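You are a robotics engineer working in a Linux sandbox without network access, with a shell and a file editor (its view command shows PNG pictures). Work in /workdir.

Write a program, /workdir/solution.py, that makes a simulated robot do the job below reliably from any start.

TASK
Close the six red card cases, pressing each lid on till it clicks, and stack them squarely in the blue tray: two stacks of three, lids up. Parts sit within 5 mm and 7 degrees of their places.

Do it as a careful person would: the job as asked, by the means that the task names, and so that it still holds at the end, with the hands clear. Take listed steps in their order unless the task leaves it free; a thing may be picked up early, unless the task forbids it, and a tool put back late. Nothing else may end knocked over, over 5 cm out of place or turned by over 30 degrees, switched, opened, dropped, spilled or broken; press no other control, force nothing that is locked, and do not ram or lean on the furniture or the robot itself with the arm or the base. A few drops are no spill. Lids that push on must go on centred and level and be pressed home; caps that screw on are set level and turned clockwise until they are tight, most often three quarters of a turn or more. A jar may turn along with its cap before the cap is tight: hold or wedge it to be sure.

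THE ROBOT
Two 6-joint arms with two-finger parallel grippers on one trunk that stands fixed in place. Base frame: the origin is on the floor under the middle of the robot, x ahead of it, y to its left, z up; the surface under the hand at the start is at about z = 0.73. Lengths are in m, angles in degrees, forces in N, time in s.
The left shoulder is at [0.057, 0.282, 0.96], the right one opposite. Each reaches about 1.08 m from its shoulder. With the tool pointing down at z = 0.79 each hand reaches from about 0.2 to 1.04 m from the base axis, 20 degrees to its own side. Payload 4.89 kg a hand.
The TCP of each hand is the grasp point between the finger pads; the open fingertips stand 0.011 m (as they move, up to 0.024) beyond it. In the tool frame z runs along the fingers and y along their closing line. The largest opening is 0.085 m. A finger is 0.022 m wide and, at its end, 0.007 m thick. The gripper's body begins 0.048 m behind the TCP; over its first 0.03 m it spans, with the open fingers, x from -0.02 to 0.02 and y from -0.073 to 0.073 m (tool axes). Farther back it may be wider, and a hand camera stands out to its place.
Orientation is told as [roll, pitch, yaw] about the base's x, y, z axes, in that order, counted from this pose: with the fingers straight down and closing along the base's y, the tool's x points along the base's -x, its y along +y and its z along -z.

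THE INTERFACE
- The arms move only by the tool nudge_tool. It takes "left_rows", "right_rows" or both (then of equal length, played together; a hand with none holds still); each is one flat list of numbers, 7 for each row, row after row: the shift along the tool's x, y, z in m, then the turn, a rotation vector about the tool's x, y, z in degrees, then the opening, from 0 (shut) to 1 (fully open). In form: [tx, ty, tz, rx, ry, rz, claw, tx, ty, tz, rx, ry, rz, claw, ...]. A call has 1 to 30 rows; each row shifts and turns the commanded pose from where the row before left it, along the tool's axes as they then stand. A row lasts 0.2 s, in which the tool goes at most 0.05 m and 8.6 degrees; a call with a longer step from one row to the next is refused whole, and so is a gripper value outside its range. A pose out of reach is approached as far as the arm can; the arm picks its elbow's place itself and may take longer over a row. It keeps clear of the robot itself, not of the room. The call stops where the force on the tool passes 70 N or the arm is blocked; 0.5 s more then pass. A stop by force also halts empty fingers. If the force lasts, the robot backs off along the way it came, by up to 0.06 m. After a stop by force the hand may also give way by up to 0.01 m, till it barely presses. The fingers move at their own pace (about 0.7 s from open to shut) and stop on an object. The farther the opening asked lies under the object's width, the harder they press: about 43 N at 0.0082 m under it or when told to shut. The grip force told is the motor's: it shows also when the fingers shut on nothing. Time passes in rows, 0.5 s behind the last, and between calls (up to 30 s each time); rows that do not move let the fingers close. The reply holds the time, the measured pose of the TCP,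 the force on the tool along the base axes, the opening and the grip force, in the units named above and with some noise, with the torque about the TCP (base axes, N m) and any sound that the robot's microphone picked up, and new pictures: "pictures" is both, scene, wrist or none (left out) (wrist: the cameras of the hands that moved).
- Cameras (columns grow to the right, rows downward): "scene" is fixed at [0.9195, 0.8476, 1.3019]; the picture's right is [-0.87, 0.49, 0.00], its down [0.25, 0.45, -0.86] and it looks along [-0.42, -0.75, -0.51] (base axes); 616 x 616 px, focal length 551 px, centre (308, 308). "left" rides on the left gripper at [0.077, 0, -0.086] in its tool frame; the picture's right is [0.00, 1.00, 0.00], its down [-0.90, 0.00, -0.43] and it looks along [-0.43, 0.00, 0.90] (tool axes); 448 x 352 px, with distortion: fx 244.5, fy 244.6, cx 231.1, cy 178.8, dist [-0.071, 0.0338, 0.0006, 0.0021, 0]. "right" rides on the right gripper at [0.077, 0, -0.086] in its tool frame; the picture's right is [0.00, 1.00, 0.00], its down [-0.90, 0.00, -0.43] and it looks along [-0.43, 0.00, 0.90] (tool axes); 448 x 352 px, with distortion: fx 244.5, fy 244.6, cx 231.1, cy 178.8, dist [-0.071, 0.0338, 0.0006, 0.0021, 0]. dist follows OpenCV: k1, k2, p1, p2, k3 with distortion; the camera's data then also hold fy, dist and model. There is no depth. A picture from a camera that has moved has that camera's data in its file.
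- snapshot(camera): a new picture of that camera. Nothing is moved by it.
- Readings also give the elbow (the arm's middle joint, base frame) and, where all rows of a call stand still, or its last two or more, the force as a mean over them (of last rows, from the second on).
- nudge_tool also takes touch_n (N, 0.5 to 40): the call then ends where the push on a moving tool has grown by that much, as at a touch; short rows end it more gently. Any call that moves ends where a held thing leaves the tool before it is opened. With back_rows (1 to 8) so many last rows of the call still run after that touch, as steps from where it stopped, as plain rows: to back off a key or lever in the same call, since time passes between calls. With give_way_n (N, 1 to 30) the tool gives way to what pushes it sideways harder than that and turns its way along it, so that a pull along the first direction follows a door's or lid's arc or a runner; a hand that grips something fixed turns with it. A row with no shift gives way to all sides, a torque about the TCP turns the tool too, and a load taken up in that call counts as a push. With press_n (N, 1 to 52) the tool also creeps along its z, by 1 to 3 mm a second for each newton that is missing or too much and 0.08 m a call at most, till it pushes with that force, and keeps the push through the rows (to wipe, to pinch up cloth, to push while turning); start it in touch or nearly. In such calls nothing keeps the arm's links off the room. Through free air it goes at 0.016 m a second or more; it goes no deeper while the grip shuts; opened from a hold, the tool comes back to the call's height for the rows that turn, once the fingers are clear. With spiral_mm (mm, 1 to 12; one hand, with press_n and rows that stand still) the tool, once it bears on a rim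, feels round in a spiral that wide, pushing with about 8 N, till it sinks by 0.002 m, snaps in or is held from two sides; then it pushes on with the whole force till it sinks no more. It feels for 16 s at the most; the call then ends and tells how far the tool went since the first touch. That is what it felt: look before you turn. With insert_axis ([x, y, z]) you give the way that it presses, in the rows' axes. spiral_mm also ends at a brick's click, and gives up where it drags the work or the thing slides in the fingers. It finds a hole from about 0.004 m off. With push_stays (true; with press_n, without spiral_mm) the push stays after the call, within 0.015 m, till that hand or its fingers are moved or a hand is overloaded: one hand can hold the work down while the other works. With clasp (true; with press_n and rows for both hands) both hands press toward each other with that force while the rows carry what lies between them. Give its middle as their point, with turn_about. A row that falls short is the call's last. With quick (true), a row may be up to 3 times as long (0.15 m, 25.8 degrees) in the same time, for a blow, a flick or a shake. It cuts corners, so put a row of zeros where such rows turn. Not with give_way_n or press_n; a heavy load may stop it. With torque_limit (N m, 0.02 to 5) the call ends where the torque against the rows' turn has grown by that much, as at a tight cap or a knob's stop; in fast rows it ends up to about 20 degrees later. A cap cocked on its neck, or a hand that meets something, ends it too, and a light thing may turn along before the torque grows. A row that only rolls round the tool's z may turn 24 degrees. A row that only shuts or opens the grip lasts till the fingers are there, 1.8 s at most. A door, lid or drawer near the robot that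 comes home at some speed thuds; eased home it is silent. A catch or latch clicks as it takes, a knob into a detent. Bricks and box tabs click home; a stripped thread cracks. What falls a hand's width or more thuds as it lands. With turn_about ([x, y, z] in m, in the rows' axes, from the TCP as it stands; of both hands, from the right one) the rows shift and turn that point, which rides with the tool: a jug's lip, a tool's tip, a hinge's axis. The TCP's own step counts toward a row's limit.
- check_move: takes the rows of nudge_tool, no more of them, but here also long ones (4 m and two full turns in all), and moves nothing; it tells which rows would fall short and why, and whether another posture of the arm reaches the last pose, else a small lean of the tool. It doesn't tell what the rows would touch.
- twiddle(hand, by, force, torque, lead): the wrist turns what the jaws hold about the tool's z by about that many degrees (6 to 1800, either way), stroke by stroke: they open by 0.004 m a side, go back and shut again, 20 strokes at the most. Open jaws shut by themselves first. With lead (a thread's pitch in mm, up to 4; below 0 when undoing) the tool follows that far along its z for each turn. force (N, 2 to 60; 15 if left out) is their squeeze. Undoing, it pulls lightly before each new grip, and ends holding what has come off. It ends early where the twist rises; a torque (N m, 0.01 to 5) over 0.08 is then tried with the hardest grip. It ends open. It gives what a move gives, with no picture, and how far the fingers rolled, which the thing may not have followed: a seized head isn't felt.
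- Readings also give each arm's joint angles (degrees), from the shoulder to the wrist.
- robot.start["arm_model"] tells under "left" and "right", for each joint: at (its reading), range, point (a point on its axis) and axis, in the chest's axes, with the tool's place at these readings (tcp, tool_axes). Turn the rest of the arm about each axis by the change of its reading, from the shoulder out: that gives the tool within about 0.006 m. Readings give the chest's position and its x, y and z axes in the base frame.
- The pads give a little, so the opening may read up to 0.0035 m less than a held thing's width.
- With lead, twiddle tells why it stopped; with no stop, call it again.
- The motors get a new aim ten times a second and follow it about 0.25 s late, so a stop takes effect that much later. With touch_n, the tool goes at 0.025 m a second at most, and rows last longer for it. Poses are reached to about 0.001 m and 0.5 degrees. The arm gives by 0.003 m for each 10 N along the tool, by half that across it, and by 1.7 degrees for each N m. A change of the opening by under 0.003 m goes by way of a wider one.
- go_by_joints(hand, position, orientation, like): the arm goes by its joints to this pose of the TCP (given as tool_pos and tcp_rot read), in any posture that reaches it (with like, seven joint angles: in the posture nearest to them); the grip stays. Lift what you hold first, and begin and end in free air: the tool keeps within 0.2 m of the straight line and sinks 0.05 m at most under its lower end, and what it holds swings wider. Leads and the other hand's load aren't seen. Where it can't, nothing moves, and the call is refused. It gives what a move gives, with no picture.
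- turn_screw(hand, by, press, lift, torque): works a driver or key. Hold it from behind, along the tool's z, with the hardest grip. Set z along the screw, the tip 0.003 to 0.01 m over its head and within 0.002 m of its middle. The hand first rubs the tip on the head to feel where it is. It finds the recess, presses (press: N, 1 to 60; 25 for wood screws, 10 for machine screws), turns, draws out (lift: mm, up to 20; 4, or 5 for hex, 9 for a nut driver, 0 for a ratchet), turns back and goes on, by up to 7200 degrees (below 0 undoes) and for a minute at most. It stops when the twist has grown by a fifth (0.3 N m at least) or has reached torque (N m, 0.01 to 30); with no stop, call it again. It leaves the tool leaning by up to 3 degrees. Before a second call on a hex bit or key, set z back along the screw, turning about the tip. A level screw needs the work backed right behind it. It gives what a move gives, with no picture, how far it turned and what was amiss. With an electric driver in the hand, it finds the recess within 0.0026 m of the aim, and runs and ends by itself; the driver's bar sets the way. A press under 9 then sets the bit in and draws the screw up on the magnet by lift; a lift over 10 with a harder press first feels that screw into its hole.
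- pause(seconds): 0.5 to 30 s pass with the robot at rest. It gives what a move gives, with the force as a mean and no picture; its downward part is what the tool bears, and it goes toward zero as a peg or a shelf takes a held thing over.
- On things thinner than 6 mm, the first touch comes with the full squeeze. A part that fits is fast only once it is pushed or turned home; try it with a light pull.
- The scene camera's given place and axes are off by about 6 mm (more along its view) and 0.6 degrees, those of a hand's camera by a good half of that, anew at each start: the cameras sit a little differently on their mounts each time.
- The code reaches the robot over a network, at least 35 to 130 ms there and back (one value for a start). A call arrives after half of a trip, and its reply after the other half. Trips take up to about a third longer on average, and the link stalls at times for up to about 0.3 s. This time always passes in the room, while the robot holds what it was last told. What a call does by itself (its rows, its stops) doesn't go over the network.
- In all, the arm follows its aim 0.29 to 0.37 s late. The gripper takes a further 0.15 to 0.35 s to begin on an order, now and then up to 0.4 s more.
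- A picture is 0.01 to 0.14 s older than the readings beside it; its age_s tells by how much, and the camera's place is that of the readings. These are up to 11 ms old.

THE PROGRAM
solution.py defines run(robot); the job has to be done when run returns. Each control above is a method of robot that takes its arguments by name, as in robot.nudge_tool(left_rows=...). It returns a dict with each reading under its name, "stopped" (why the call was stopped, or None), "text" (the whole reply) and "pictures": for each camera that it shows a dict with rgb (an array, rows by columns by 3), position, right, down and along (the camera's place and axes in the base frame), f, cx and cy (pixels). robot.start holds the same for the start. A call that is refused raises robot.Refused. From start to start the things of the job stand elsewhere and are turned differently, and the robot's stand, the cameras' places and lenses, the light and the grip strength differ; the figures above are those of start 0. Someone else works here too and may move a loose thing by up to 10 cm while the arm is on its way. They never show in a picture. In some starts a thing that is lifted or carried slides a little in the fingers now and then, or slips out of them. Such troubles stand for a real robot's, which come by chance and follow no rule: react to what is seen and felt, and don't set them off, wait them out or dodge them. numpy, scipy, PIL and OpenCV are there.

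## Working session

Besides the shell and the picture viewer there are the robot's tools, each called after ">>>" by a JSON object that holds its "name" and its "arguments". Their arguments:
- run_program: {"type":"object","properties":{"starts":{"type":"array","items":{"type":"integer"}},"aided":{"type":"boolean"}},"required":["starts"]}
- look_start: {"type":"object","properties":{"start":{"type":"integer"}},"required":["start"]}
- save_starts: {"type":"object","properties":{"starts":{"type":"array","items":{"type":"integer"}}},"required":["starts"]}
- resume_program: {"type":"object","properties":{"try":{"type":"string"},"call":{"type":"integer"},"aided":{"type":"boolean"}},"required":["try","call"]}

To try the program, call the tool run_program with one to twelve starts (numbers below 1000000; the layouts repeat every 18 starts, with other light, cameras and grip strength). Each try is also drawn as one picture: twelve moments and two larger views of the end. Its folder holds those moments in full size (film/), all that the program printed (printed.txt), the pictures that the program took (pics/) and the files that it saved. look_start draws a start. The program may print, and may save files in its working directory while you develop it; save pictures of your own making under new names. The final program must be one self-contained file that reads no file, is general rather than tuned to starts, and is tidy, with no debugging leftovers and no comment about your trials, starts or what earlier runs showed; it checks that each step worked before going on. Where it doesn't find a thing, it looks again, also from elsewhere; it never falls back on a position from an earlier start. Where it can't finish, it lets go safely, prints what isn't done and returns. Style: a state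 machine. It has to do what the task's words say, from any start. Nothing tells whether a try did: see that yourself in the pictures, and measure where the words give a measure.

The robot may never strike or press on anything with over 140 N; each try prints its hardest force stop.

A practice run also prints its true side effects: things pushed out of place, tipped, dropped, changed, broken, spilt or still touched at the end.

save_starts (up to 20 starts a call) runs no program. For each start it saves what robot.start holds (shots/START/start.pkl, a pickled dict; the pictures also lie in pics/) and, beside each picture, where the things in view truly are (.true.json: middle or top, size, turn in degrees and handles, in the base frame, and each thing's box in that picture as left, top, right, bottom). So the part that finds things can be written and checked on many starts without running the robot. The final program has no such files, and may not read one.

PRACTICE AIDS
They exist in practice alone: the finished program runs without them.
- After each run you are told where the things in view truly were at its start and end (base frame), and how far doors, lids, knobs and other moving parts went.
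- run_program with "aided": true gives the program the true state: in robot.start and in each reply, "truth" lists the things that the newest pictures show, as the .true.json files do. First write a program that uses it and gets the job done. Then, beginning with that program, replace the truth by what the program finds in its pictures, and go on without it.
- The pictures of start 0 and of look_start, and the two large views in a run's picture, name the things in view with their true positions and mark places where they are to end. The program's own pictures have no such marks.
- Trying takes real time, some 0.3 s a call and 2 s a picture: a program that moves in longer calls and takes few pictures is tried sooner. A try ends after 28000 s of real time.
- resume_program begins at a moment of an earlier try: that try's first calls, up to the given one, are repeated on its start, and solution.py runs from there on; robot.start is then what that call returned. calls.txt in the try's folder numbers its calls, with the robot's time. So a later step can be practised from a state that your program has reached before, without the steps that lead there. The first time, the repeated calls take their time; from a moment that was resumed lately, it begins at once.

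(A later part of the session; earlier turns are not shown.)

View /workdir/m0.png

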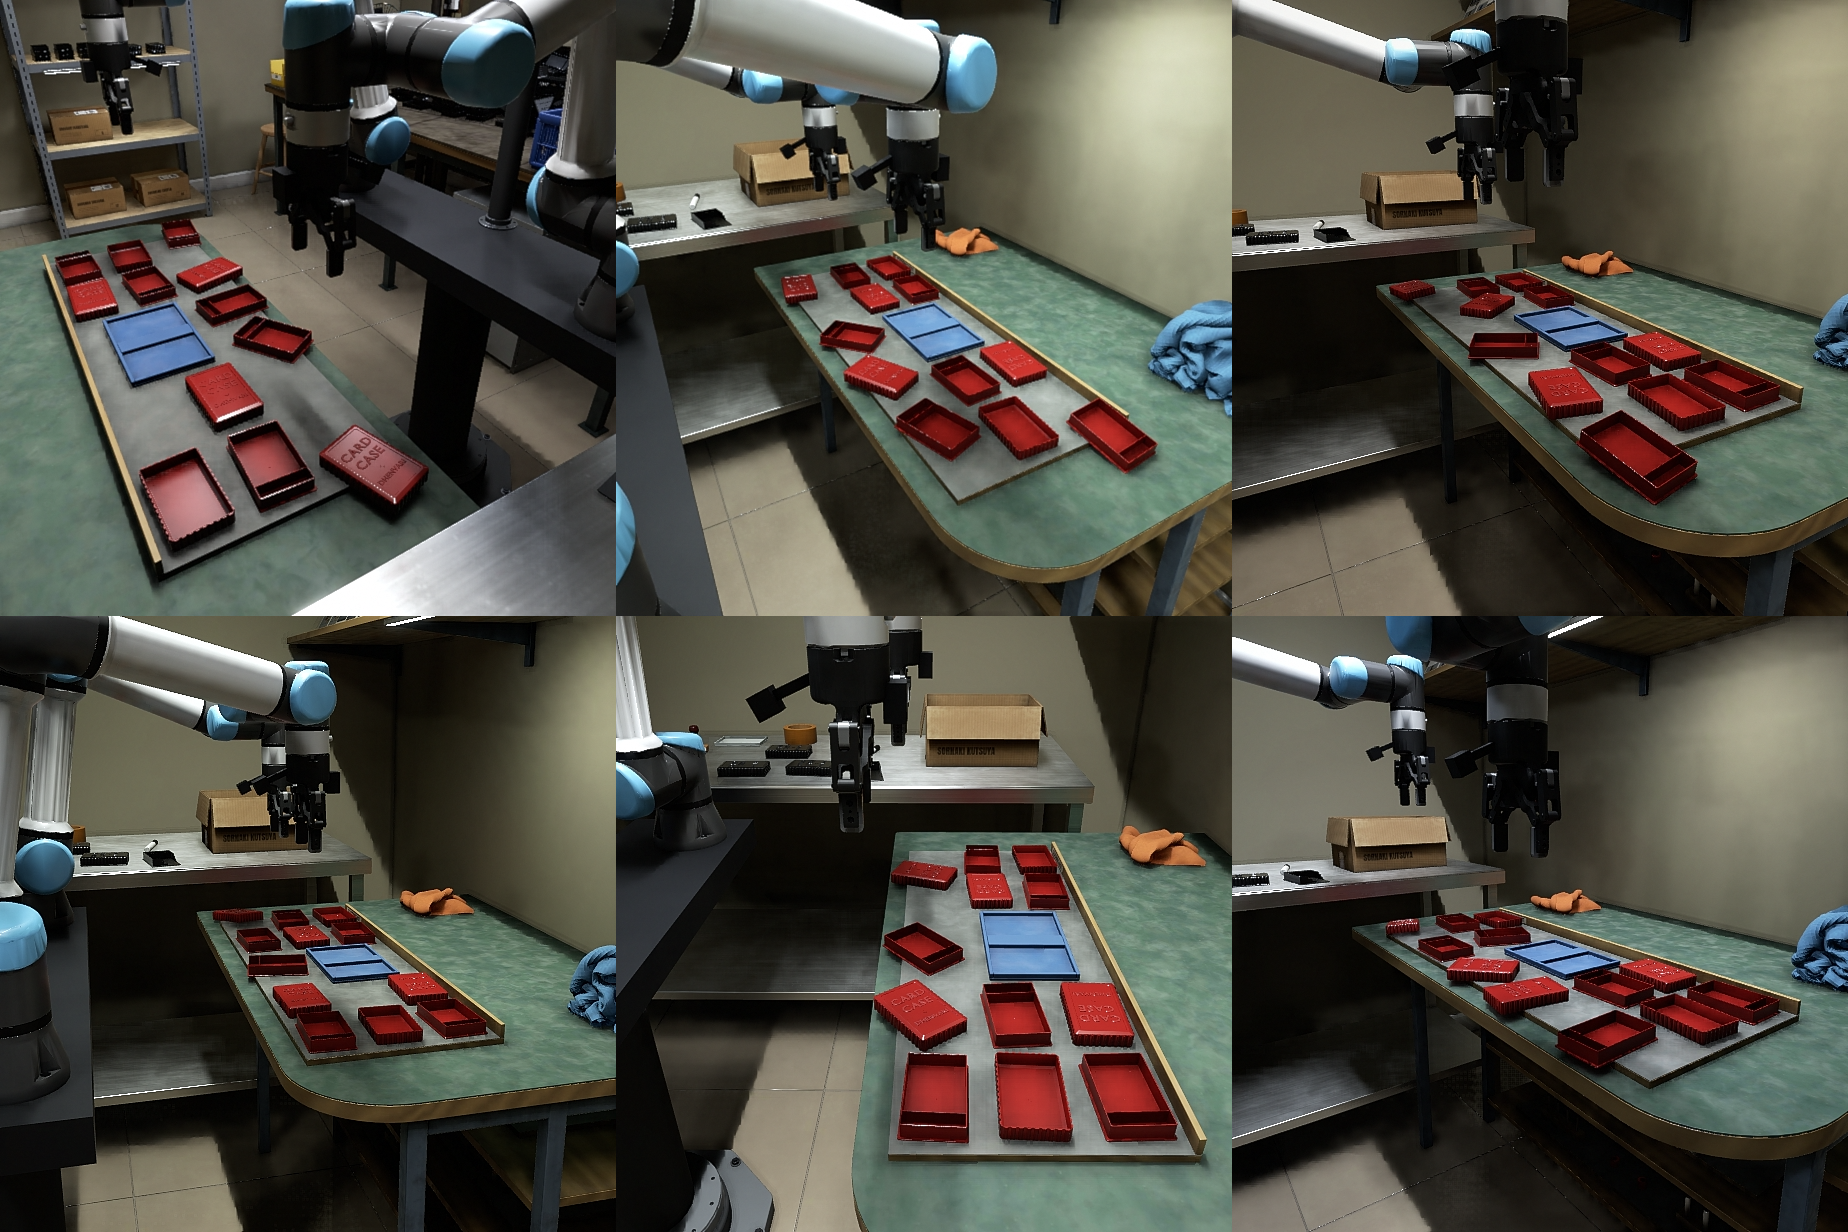

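```bash
cd /workdir; sed -n '150,400p' all.txt | sed 's/\[0.125, 0.08, 0.022\]//; s/{}//'
```

```text
     case base [0.625, 0.243, 0.753]  99.0 0 [0.742, 0.764] 
     case base [0.753, 0.367, 0.753]  87.0 0 [0.742, 0.764] 
     case base [0.866, 0.205, 0.753]  -92.0 0 [0.742, 0.764] 
     case base [0.64, -0.357, 0.753]  -93.0 0 [0.742, 0.764] 
     case base [0.734, -0.2, 0.753]  117.0 0 [0.742, 0.764] 
     case base [0.866, -0.355, 0.753]  -88.0 0 [0.742, 0.764] 
    d case lid [0.618, 0.407, 0.753]  -75.0 0 [0.742, 0.764] 
    d case lid [0.753, 0.208, 0.753]  92.0 0 [0.742, 0.764] 
    d case lid [0.867, 0.365, 0.753]  -88.0 180 [0.742, 0.764] 
    d case lid [0.594, -0.178, 0.753]  91.0 0 [0.742, 0.764] 
    d case lid [0.753, -0.357, 0.753]  -93.0 180 [0.742, 0.764] 
    d case lid [0.868, -0.195, 0.753]  88.0 0 [0.742, 0.764] 
     kit board [0.758, 0.005, 0.748] [0.88, 0.34, 0.036] -90.0 0 [0.73, 0.766] 
    cking tray [0.798, 0.005, 0.749] [0.212, 0.141, 0.014] -90.0 0 [0.742, 0.756] 
START 11 [0.5728, 0.3127, 1.0164] [0.629, -0.166, 1.0192] [0.0, -0.0001, 0.96] [1.0, -0.0002, 0.0] [1.2634 0.7012 1.3267]
     case base [0.769, 0.179, 0.753]  128.0 0 [0.742, 0.764] 
     case base [1.004, 0.222, 0.753]  42.0 0 [0.742, 0.764] 
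     case base [0.969, 0.027, 0.753]  -137.0 0 [0.742, 0.764] 
     case base [0.412, -0.21, 0.753]  -138.0 0 [0.742, 0.764] 
     case base [0.627, -0.196, 0.753]  -142.0 0 [0.742, 0.764] 
     case base [0.573, -0.369, 0.753]  -133.0 0 [0.742, 0.764] 
    d case lid [0.948, 0.356, 0.752]  58.0 9 [0.73, 0.774] 
    d case lid [0.892, 0.109, 0.753]  47.0 0 [0.742, 0.764] 
    d case lid [1.083, 0.14, 0.753]  -133.0 180 [0.742, 0.764] 
    d case lid [0.524, -0.097, 0.753]  -133.0 0 [0.742, 0.764] 
    d case lid [0.492, -0.29, 0.753]  -138.0 180 [0.742, 0.764] 
    d case lid [0.668, 0.056, 0.753]  147.0 0 [0.742, 0.764] 
    cking tray [0.78, -0.066, 0.749] [0.212, 0.141, 0.014] -135.0 0 [0.742, 0.756] 
     kit board [0.752, -0.038, 0.748] [0.88, 0.34, 0.036] -135.0 0 [0.73, 0.766] 
START 12 [0.6705, 0.3813, 0.9894] [0.6483, -0.2375, 1.0428] [-0.0, 0.0, 0.96] [1.0, 0.0, 0.0] [0.2218 0.7914 1.314 ]
     case base [0.641, 0.21, 0.753]  -87.0 0 [0.742, 0.764] 
     case base [0.753, 0.367, 0.753]  87.0 0 [0.742, 0.764] 
     case base [0.857, 0.21, 0.753]  98.0 0 [0.742, 0.764] 
     case base [0.62, -0.374, 0.753]  16.0 0 [0.742, 0.764] 
     case base [0.754, -0.198, 0.753]  94.0 0 [0.742, 0.764] 
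     case base [0.866, -0.38, 0.753]  -89.0 0 [0.742, 0.764] 
    d case lid [0.638, 0.367, 0.753]  -92.0 0 [0.742, 0.764] 
    d case lid [0.634, 0.052, 0.753]  -77.0 0 [0.742, 0.764] 
    d case lid [0.867, 0.365, 0.753]  -88.0 180 [0.742, 0.764] 
    d case lid [0.624, -0.103, 0.753]  80.0 0 [0.742, 0.764] 
    d case lid [0.753, -0.357, 0.753]  -93.0 180 [0.742, 0.764] 
    d case lid [0.868, -0.195, 0.753]  88.0 0 [0.742, 0.764] 
     kit board [0.758, 0.005, 0.748] [0.88, 0.34, 0.036] -90.0 0 [0.73, 0.766] 
    cking tray [0.798, 0.005, 0.749] [0.212, 0.141, 0.014] -90.0 0 [0.742, 0.756] 
START 13 [0.6363, 0.3546, 0.9964] [0.5388, -0.1546, 1.0751] [0.0, -0.0001, 0.9601] [1.0, 0.0, 0.0] [ 0.152  -1.131   1.2194]
     case base [0.632, 0.198, 0.753]  -107.0 0 [0.742, 0.764] 
     case base [0.753, 0.417, 0.753]  87.0 0 [0.742, 0.764] 
     case base [0.866, 0.255, 0.753]  -92.0 0 [0.742, 0.764] 
     case base [0.64, -0.307, 0.753]  -93.0 0 [0.742, 0.764] 
     case base [0.754, -0.148, 0.753]  94.0 0 [0.742, 0.764] 
     case base [0.866, -0.305, 0.753]  -88.0 0 [0.742, 0.764] 
    d case lid [0.627, 0.438, 0.753]  -3.0 0 [0.742, 0.764] 
    d case lid [0.753, 0.258, 0.753]  92.0 0 [0.742, 0.764] 
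    d case lid [0.867, 0.415, 0.753]  -88.0 180 [0.742, 0.764] 
    d case lid [0.639, -0.148, 0.753]  -88.0 0 [0.742, 0.764] 
    d case lid [0.753, -0.307, 0.753]  -93.0 180 [0.742, 0.764] 
    d case lid [0.868, -0.145, 0.753]  88.0 0 [0.742, 0.764] 
     kit board [0.758, 0.055, 0.748] [0.88, 0.34, 0.036] -90.0 0 [0.73, 0.766] 
    cking tray [0.798, 0.055, 0.749] [0.212, 0.141, 0.014] -90.0 0 [0.742, 0.756] 
START 14 [0.6246, 0.328, 1.0499] [0.6639, -0.2104, 1.0411] [0.0002, -0.0003, 0.96] [1.0, 0.0, 0.0] [0.3752 0.9805 1.0869]
     case base [0.626, 0.236, 0.753]  165.0 0 [0.742, 0.764] 
     case base [0.753, 0.417, 0.753]  87.0 0 [0.742, 0.764] 
     case base [0.866, 0.255, 0.753]  -92.0 0 [0.742, 0.764] 
     case base [0.64, -0.307, 0.753]  -93.0 0 [0.742, 0.764] 
     case base [0.754, -0.148, 0.753]  94.0 0 [0.742, 0.764] 
     case base [0.866, -0.305, 0.753]  -88.0 0 [0.742, 0.764] 
    d case lid [0.638, 0.417, 0.753]  -92.0 0 [0.742, 0.764] 
    d case lid [0.753, 0.258, 0.753]  92.0 0 [0.742, 0.764] 
    d case lid [0.867, 0.415, 0.753]  -88.0 180 [0.742, 0.764] 
    d case lid [0.605, 0.095, 0.753]  98.0 0 [0.742, 0.764] 
    d case lid [0.753, -0.307, 0.753]  -93.0 180 [0.742, 0.764] 
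    d case lid [0.868, -0.145, 0.753]  88.0 0 [0.742, 0.764] 
     kit board [0.758, 0.055, 0.748] [0.88, 0.34, 0.036] -90.0 0 [0.73, 0.766] 
    cking tray [0.798, 0.055, 0.749] [0.212, 0.141, 0.014] -90.0 0 [0.742, 0.756] 
START 15 [0.5536, 0.3355, 1.0346] [0.4143, -0.5676, 1.0855] [0.0002, 0.0, 0.96] [1.0, 0.0, 0.0] [-0.0682  0.7553  1.3371]
     case base [0.673, 0.232, 0.753]  -115.0 0 [0.742, 0.764] 
     case base [0.794, 0.531, 0.753]  -101.0 0 [0.742, 0.764] 
     case base [0.916, 0.305, 0.753]  -92.0 0 [0.742, 0.764] 
     case base [0.677, -0.35, 0.751]  -119.0 8 [0.73, 0.772] 
     case base [0.804, -0.098, 0.753]  94.0 0 [0.742, 0.764] 
     case base [0.916, -0.255, 0.753]  -88.0 0 [0.742, 0.764] 
    d case lid [0.659, 0.563, 0.749]  103.0 6 [0.73, 0.767] 
    d case lid [0.803, 0.308, 0.753]  92.0 0 [0.742, 0.764] 
    d case lid [0.917, 0.465, 0.753]  -88.0 180 [0.742, 0.764] 
    d case lid [0.675, -0.056, 0.753]  -163.0 0 [0.742, 0.764] 
    d case lid [0.803, -0.257, 0.753]  -93.0 180 [0.742, 0.764] 
    d case lid [0.918, -0.095, 0.753]  88.0 0 [0.742, 0.764] 
START 16 [0.5276, 0.1894, 1.0155] [0.5331, -0.1735, 1.0704] [0.0002, -0.0001, 0.9601] [1.0, 0.0, 0.0] [0.9975 0.8824 1.2457]
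     case base [0.741, 0.21, 0.753]  -87.0 0 [0.742, 0.764] 
     case base [0.853, 0.367, 0.753]  87.0 0 [0.742, 0.764] 
     case base [0.966, 0.205, 0.753]  -92.0 0 [0.742, 0.764] 
     case base [0.74, -0.357, 0.753]  -93.0 0 [0.742, 0.764] 
     case base [0.87, -0.202, 0.753]  112.0 0 [0.742, 0.764] 
     case base [0.966, -0.355, 0.753]  -88.0 0 [0.742, 0.764] 
    d case lid [0.738, 0.367, 0.753]  -92.0 0 [0.742, 0.764] 
    d case lid [0.853, 0.208, 0.753]  92.0 0 [0.742, 0.764] 
    d case lid [0.967, 0.365, 0.753]  -88.0 180 [0.742, 0.764] 
    d case lid [0.739, -0.198, 0.753]  -88.0 0 [0.742, 0.764] 
    d case lid [0.853, -0.357, 0.753]  -93.0 180 [0.742, 0.764] 
    d case lid [0.735, -0.048, 0.753]  -94.0 0 [0.742, 0.764] 
START 17 [0.5189, 0.2123, 1.078] [0.6117, -0.1905, 1.0179] [0.0, 0.0, 0.96] [1.0, 0.0, 0.0] [1.1184 0.8162 1.2978]
     case base [0.629, 0.193, 0.753]  103.0 0 [0.742, 0.764] 
     case base [0.747, 0.487, 0.753]  -90.0 0 [0.742, 0.764] 
     case base [0.866, 0.255, 0.753]  -92.0 0 [0.742, 0.764] 
     case base [0.614, -0.373, 0.753]  -92.0 0 [0.742, 0.764] 
     case base [0.754, -0.148, 0.753]  94.0 0 [0.742, 0.764] 
     case base [0.866, -0.305, 0.753]  -88.0 0 [0.742, 0.764] 
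    d case lid [0.618, 0.378, 0.753]  59.0 0 [0.742, 0.764] 
    d case lid [0.753, 0.258, 0.753]  92.0 0 [0.742, 0.764] 
    d case lid [0.867, 0.415, 0.753]  -88.0 180 [0.742, 0.764] 
    d case lid [0.639, -0.148, 0.753]  -88.0 0 [0.742, 0.764] 
    d case lid [0.753, -0.307, 0.753]  -93.0 180 [0.742, 0.764] 
    d case lid [0.868, -0.145, 0.753]  88.0 0 [0.742, 0.764] 
     kit board [0.758, 0.055, 0.748] [0.88, 0.34, 0.036] -90.0 0 [0.73, 0.766] 
    cking tray [0.798, 0.055, 0.749] [0.212, 0.141, 0.014] -90.0 0 [0.742, 0.756] 
```

View /workdir/m1.png

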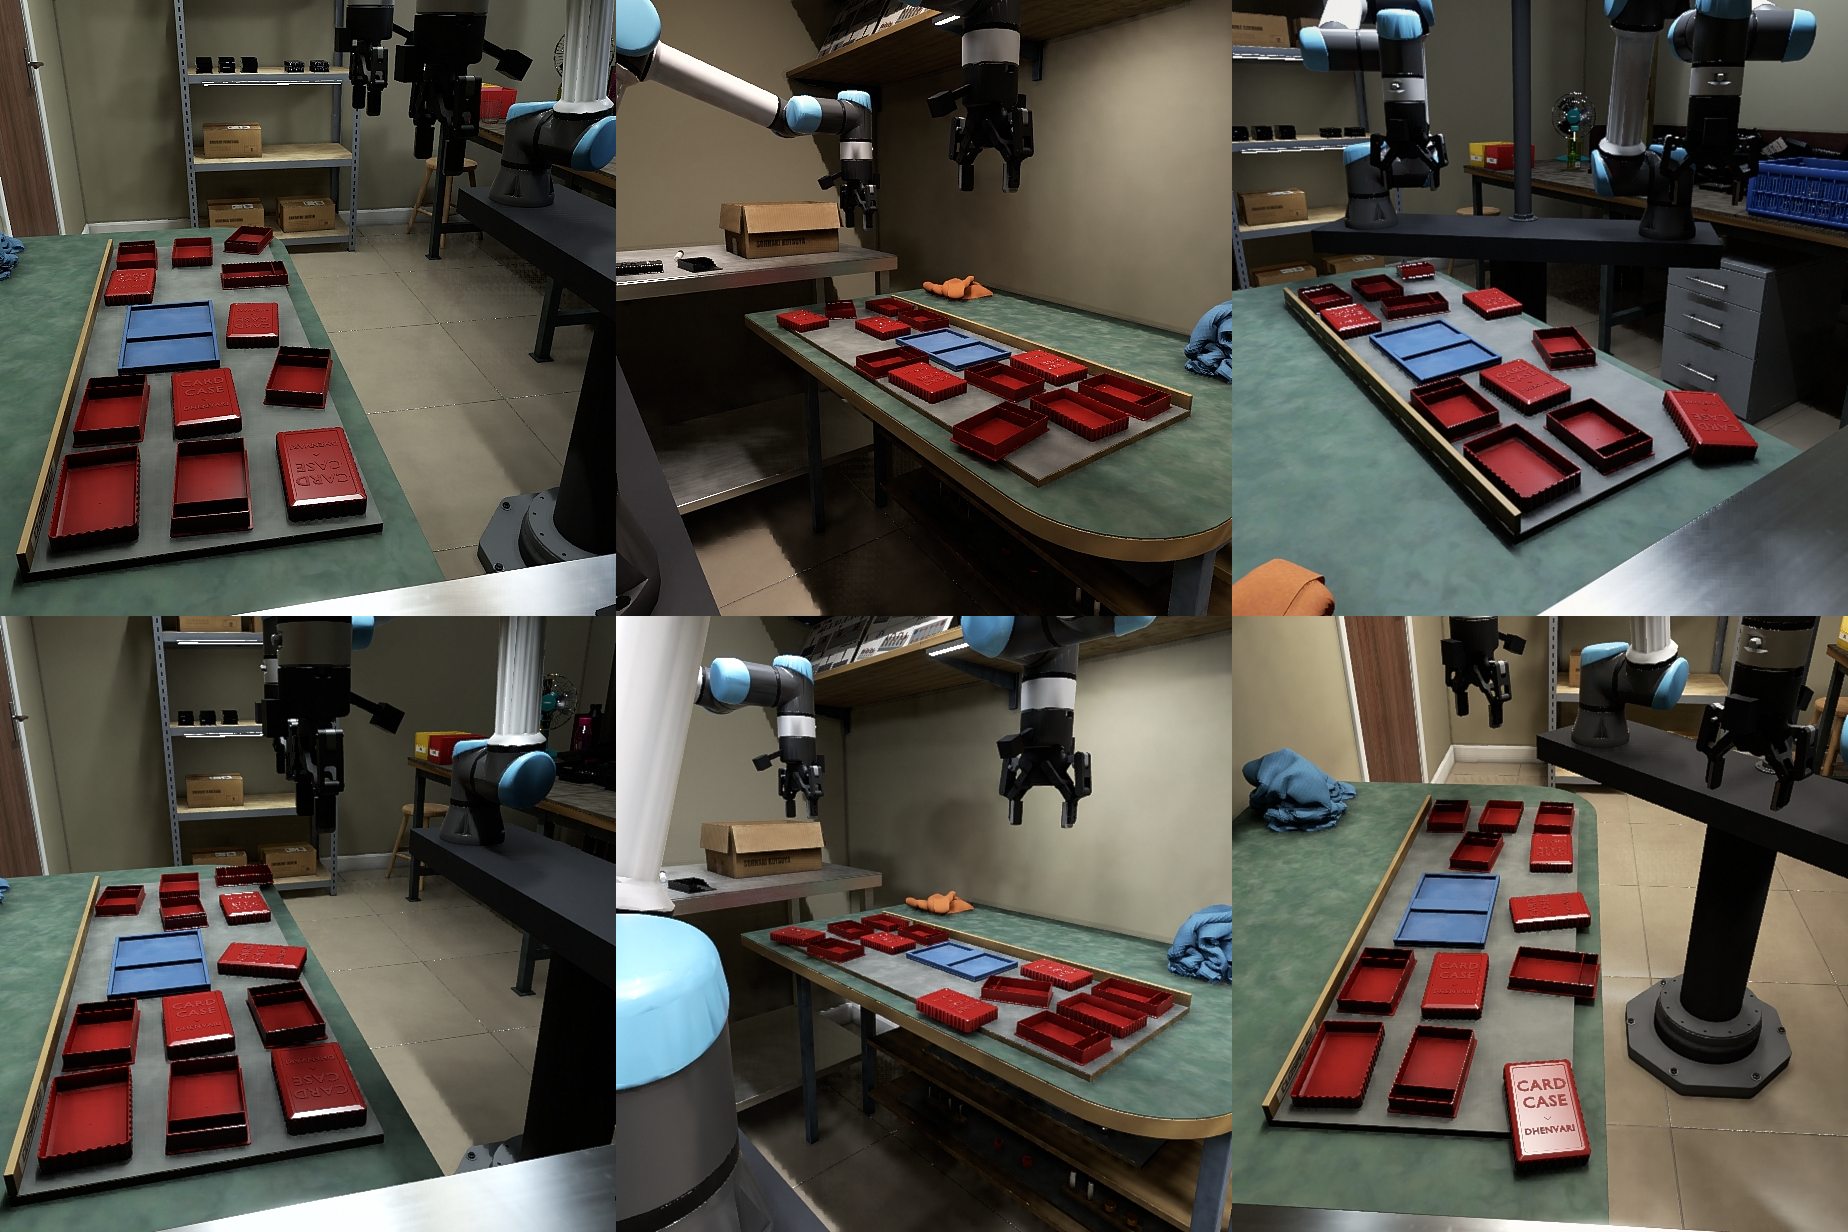

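View /workdir/m2.png

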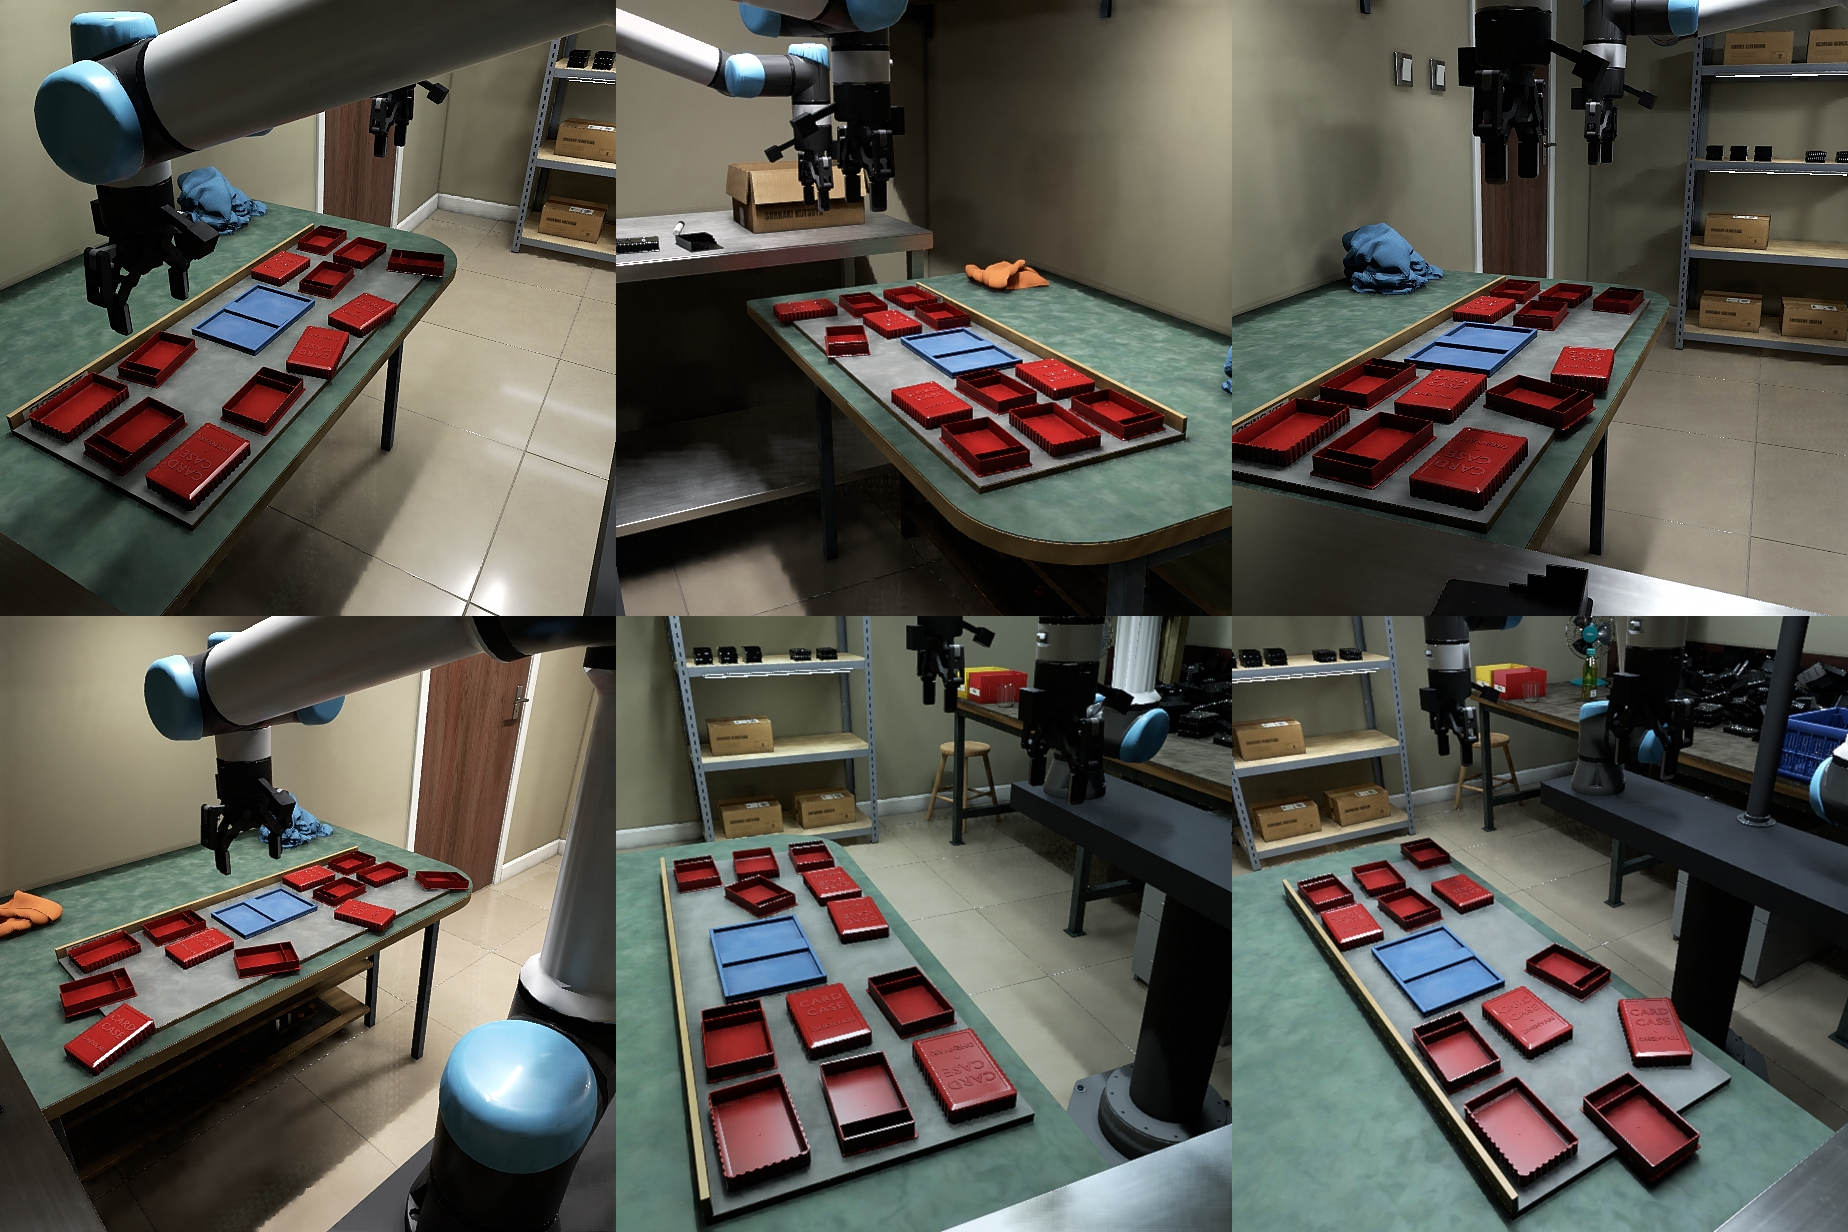

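>>> {"name": "look_start", "arguments": {"start": 4}}

```text
time: 0.0
left_tool_pos: [0.5339, 0.1706, 1.0768]
left_tcp_rot: [0.0, 0.0, 0.0]
left_force: [-0.4, 0.7, -0.3]
left_wrist_torque: [-0.01, -0.02, 0.0]
left_opening: 0.0849
left_gripper_force: 0.0
left_joint angles: [13.3, 4.3, 0.0, 95.2, 99.6, 90.0, 13.3]
left_elbow: [0.0904, 0.405, 1.3832]
right_tool_pos: [0.5072, -0.2389, 1.0846]
right_tcp_rot: [0.0, 0.0, 0.0]
right_force: [-0.1, -1.0, 0.0]
right_wrist_torque: [-0.03, -0.04, -0.03]
right_opening: 0.0853
right_gripper_force: 0.1
right_joint angles: [5.9, -3.3, 0.0, 101.8, 98.5, 90.0, 5.9]
right_elbow: [0.0319, -0.4132, 1.3831]
chest position: [0.0001, -0.0001, 0.9601]
chest axes: [[1.0, 0.0, 0.0], [0.0, 1.0, 0.0], [0.0, 0.0, 1.0]]
pictures: runs/002_start4/pics/000_scene.png, runs/002_start4/pics/000_right.png, runs/002_start4/pics/000_left.png
```

```bash
cd /workdir; python3 -c "
from PIL import Image
a=Image.open('shots/6/pics/000_scene.png').crop((0,330,400,600)).resize((1600,1080),Image.LANCZOS); a.save('z.png')
W=Image.new('RGB',(448*4,352*3))
for i in range(6):
    W.paste(Image.open(f'shots/{i*3}/pics/000_left.png'),(896*(i%2)+448,352*(i//2)))
    W.paste(Image.open(f'shots/{i*3}/pics/000_right.png'),(896*(i%2),352*(i//2)))
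W.save('w.png')
"
python3 -c "
import pickle
for s in range(18):
    st=pickle.load(open(f'shots/{s}/start.pkl','rb'))
    for c in ('left','right'):
        p=st['pictures'][c]; print(s,c,p['f'],p['fy'],p['cx'],p['cy'],p['dist'],p['rgb'].shape, (p['position']-st[c+'_tool_pos']).round(4),p['along'],st[c+'_tcp_rot'])
"
```

```text
0 left 244.5 244.6 231.1 178.8 [-0.071   0.0338  0.0006  0.0021  0.    ] (352, 448, 3) [-0.0766  0.0001  0.0869] [ 4.305e-01 -5.000e-04 -9.025e-01] [0.0, 0.0, 0.1]
0 right 244.5 244.6 231.1 178.8 [-0.071   0.0338  0.0006  0.0021  0.    ] (352, 448, 3) [-0.0773  0.0008  0.0858] [ 4.302e-01 -3.000e-04 -9.027e-01] [0.0, 0.0, 0.0]
1 left 244.5 244.6 231.1 178.8 [-0.071   0.0338  0.0006  0.0021  0.    ] (352, 448, 3) [-0.077   0.0002  0.0869] [ 4.306e-01 -7.000e-04 -9.025e-01] [0.0, 0.0, 0.0]
1 right 244.5 244.6 231.1 178.8 [-0.071   0.0338  0.0006  0.0021  0.    ] (352, 448, 3) [-0.0759 -0.0009  0.0855] [ 4.308e-01 -5.000e-04 -9.025e-01] [0.0, 0.0, 0.0]
2 left 244.5 244.6 231.1 178.8 [-0.071   0.0338  0.0006  0.0021  0.    ] (352, 448, 3) [-0.0767  0.      0.0874] [ 4.304e-01  2.000e-04 -9.026e-01] [0.0, 0.0, 0.0]
2 right 244.5 244.6 231.1 178.8 [-0.071   0.0338  0.0006  0.0021  0.    ] (352, 448, 3) [-0.0753  0.0004  0.0857] [ 4.305e-01  2.000e-04 -9.026e-01] [0.0, 0.0, 0.0]
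3 left 244.5 244.6 231.1 178.8 [-0.071   0.0338  0.0006  0.0021  0.    ] (352, 448, 3) [-0.0767  0.0002  0.0872] [ 4.280e-01 -9.000e-04 -9.037e-01] [0.0, 0.0, 0.0]
3 right 244.5 244.6 231.1 178.8 [-0.071   0.0338  0.0006  0.0021  0.    ] (352, 448, 3) [-0.0778 -0.0012  0.0856] [ 0.4285 -0.001  -0.9036] [0.0, 0.0, 0.0]
4 left 244.5 244.6 231.1 178.8 [-0.071   0.0338  0.0006  0.0021  0.    ] (352, 448, 3) [-0.0768  0.      0.0871] [ 4.320e-01 -3.000e-04 -9.019e-01] [0.0, 0.0, 0.0]
4 right 244.5 244.6 231.1 178.8 [-0.071   0.0338  0.0006  0.0021  0.    ] (352, 448, 3) [-0.0781 -0.0011  0.0848] [ 4.318e-01 -1.000e-04 -9.020e-01] [0.0, 0.0, 0.0]
5 left 244.5 244.6 231.1 178.8 [-0.071   0.0338  0.0006  0.0021  0.    ] (352, 448, 3) [-0.077  -0.0002  0.0874] [ 4.314e-01 -2.000e-04 -9.021e-01] [0.0, 0.0, 0.0]
5 right 244.5 244.6 231.1 178.8 [-0.071   0.0338  0.0006  0.0021  0.    ] (352, 448, 3) [-0.0772  0.0014  0.0855] [ 4.314e-01 -1.000e-04 -9.022e-01] [0.0, 0.0, 0.0]
6 left 244.5 244.6 231.1 178.8 [-0.071   0.0338  0.0006  0.0021  0.    ] (352, 448, 3) [-0.0767 -0.0001  0.0873] [ 4.299e-01 -2.000e-04 -9.029e-01] [0.0, 0.0, 0.0]
6 right 244.5 244.6 231.1 178.8 [-0.071   0.0338  0.0006  0.0021  0.    ] (352, 448, 3) [-0.0778  0.0007  0.0856] [ 4.300e-01  3.000e-04 -9.028e-01] [0.0, 0.0, 0.0]
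7 left 244.5 244.6 231.1 178.8 [-0.071   0.0338  0.0006  0.0021  0.    ] (352, 448, 3) [-0.0769 -0.0003  0.0869] [ 4.314e-01 -9.000e-04 -9.021e-01] [0.0, 0.0, 0.0]
7 right 244.5 244.6 231.1 178.8 [-0.071   0.0338  0.0006  0.0021  0.    ] (352, 448, 3) [-0.0756 -0.0002  0.0861] [ 4.312e-01 -3.000e-04 -9.023e-01] [0.0, 0.0, 0.0]
8 left 244.5 244.6 231.1 178.8 [-0.071   0.0338  0.0006  0.0021  0.    ] (352, 448, 3) [-0.0768 -0.0001  0.0873] [ 4.308e-01 -9.000e-04 -9.025e-01] [0.0, 0.0, 0.0]
8 right 244.5 244.6 231.1 178.8 [-0.071   0.0338  0.0006  0.0021  0.    ] (352, 448, 3) [-0.0758  0.0007  0.0859] [ 4.305e-01  3.000e-04 -9.026e-01] [0.0, 0.0, 0.0]
9 left 244.5 244.6 231.1 178.8 [-0.071   0.0338  0.0006  0.0021  0.    ] (352, 448, 3) [-0.0772  0.      0.0869] [ 4.312e-01  8.000e-04 -9.023e-01] [0.0, 0.0, 0.0]
9 right 244.5 244.6 231.1 178.8 [-0.071   0.0338  0.0006  0.0021  0.    ] (352, 448, 3) [-0.0774  0.0014  0.0858] [ 0.4306  0.0012 -0.9025] [0.0, 0.0, 0.0]
10 left 244.5 244.6 231.1 178.8 [-0.071   0.0338  0.0006  0.0021  0.    ] (352, 448, 3) [-0.0765  0.      0.0874] [ 4.303e-01  3.000e-04 -9.027e-01] [0.0, 0.0, 0.0]
10 right 244.5 244.6 231.1 178.8 [-0.071   0.0338  0.0006  0.0021  0.    ] (352, 448, 3) [-0.0779  0.0006  0.0855] [ 4.299e-01  4.000e-04 -9.028e-01] [0.0, 0.0, 0.0]
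11 left 244.5 244.6 231.1 178.8 [-0.071   0.0338  0.0006  0.0021  0.    ] (352, 448, 3) [-0.0766  0.0001  0.0874] [ 0.4304 -0.0011 -0.9026] [0.0, 0.0, 0.0]
11 right 244.5 244.6 231.1 178.8 [-0.071   0.0338  0.0006  0.0021  0.    ] (352, 448, 3) [-0.0788  0.0001  0.0858] [ 0.4304 -0.001  -0.9026] [0.0, 0.0, 0.0]
12 left 244.5 244.6 231.1 178.8 [-0.071   0.0338  0.0006  0.0021  0.    ] (352, 448, 3) [-0.0769 -0.0001  0.0871] [ 4.305e-01 -5.000e-04 -9.026e-01] [0.0, 0.0, 0.0]
12 right 244.5 244.6 231.1 178.8 [-0.071   0.0338  0.0006  0.0021  0.    ] (352, 448, 3) [-0.0779  0.0007  0.0857] [ 4.301e-01 -1.000e-04 -9.028e-01] [0.0, 0.0, 0.0]
13 left 244.5 244.6 231.1 178.8 [-0.071   0.0338  0.0006  0.0021  0.    ] (352, 448, 3) [-0.0766  0.      0.0873] [ 0.4293 -0.0011 -0.9031] [0.0, 0.0, 0.0]
13 right 244.5 244.6 231.1 178.8 [-0.071   0.0338  0.0006  0.0021  0.    ] (352, 448, 3) [-0.0755  0.0009  0.0855] [ 4.293e-01 -8.000e-04 -9.032e-01] [0.0, 0.0, 0.0]
14 left 244.5 244.6 231.1 178.8 [-0.071   0.0338  0.0006  0.0021  0.    ] (352, 448, 3) [-0.0767 -0.0003  0.0873] [ 4.308e-01 -9.000e-04 -9.024e-01] [0.0, 0.0, 0.0]
14 right 244.5 244.6 231.1 178.8 [-0.071   0.0338  0.0006  0.0021  0.    ] (352, 448, 3) [-0.0783  0.0001  0.086 ] [ 4.306e-01 -8.000e-04 -9.025e-01] [0.0, 0.0, 0.0]
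15 left 244.5 244.6 231.1 178.8 [-0.071   0.0338  0.0006  0.0021  0.    ] (352, 448, 3) [-0.0769  0.0002  0.0867] [ 4.301e-01  5.000e-04 -9.028e-01] [0.0, 0.0, 0.0]
15 right 244.5 244.6 231.1 178.8 [-0.071   0.0338  0.0006  0.0021  0.    ] (352, 448, 3) [-0.0778 -0.0004  0.0857] [ 4.304e-01  5.000e-04 -9.027e-01] [0.0, 0.0, 0.0]
16 left 244.5 244.6 231.1 178.8 [-0.071   0.0338  0.0006  0.0021  0.    ] (352, 448, 3) [-0.0768  0.0002  0.087 ] [ 4.290e-01 -6.000e-04 -9.033e-01] [0.0, 0.0, 0.0]
16 right 244.5 244.6 231.1 178.8 [-0.071   0.0338  0.0006  0.0021  0.    ] (352, 448, 3) [-0.0766 -0.0013  0.0861] [ 4.289e-01 -5.000e-04 -9.033e-01] [0.0, 0.0, 0.0]
17 left 244.5 244.6 231.1 178.8 [-0.071   0.0338  0.0006  0.0021  0.    ] (352, 448, 3) [-0.0769  0.      0.087 ] [ 4.307e-01  2.000e-04 -9.025e-01] [0.0, 0.0, 0.0]
17 right 244.5 244.6 231.1 178.8 [-0.071   0.0338  0.0006  0.0021  0.    ] (352, 448, 3) [-0.0761 -0.0005  0.0857] [ 4.311e-01  2.000e-04 -9.023e-01] [0.0, 0.0, 0.0]
```

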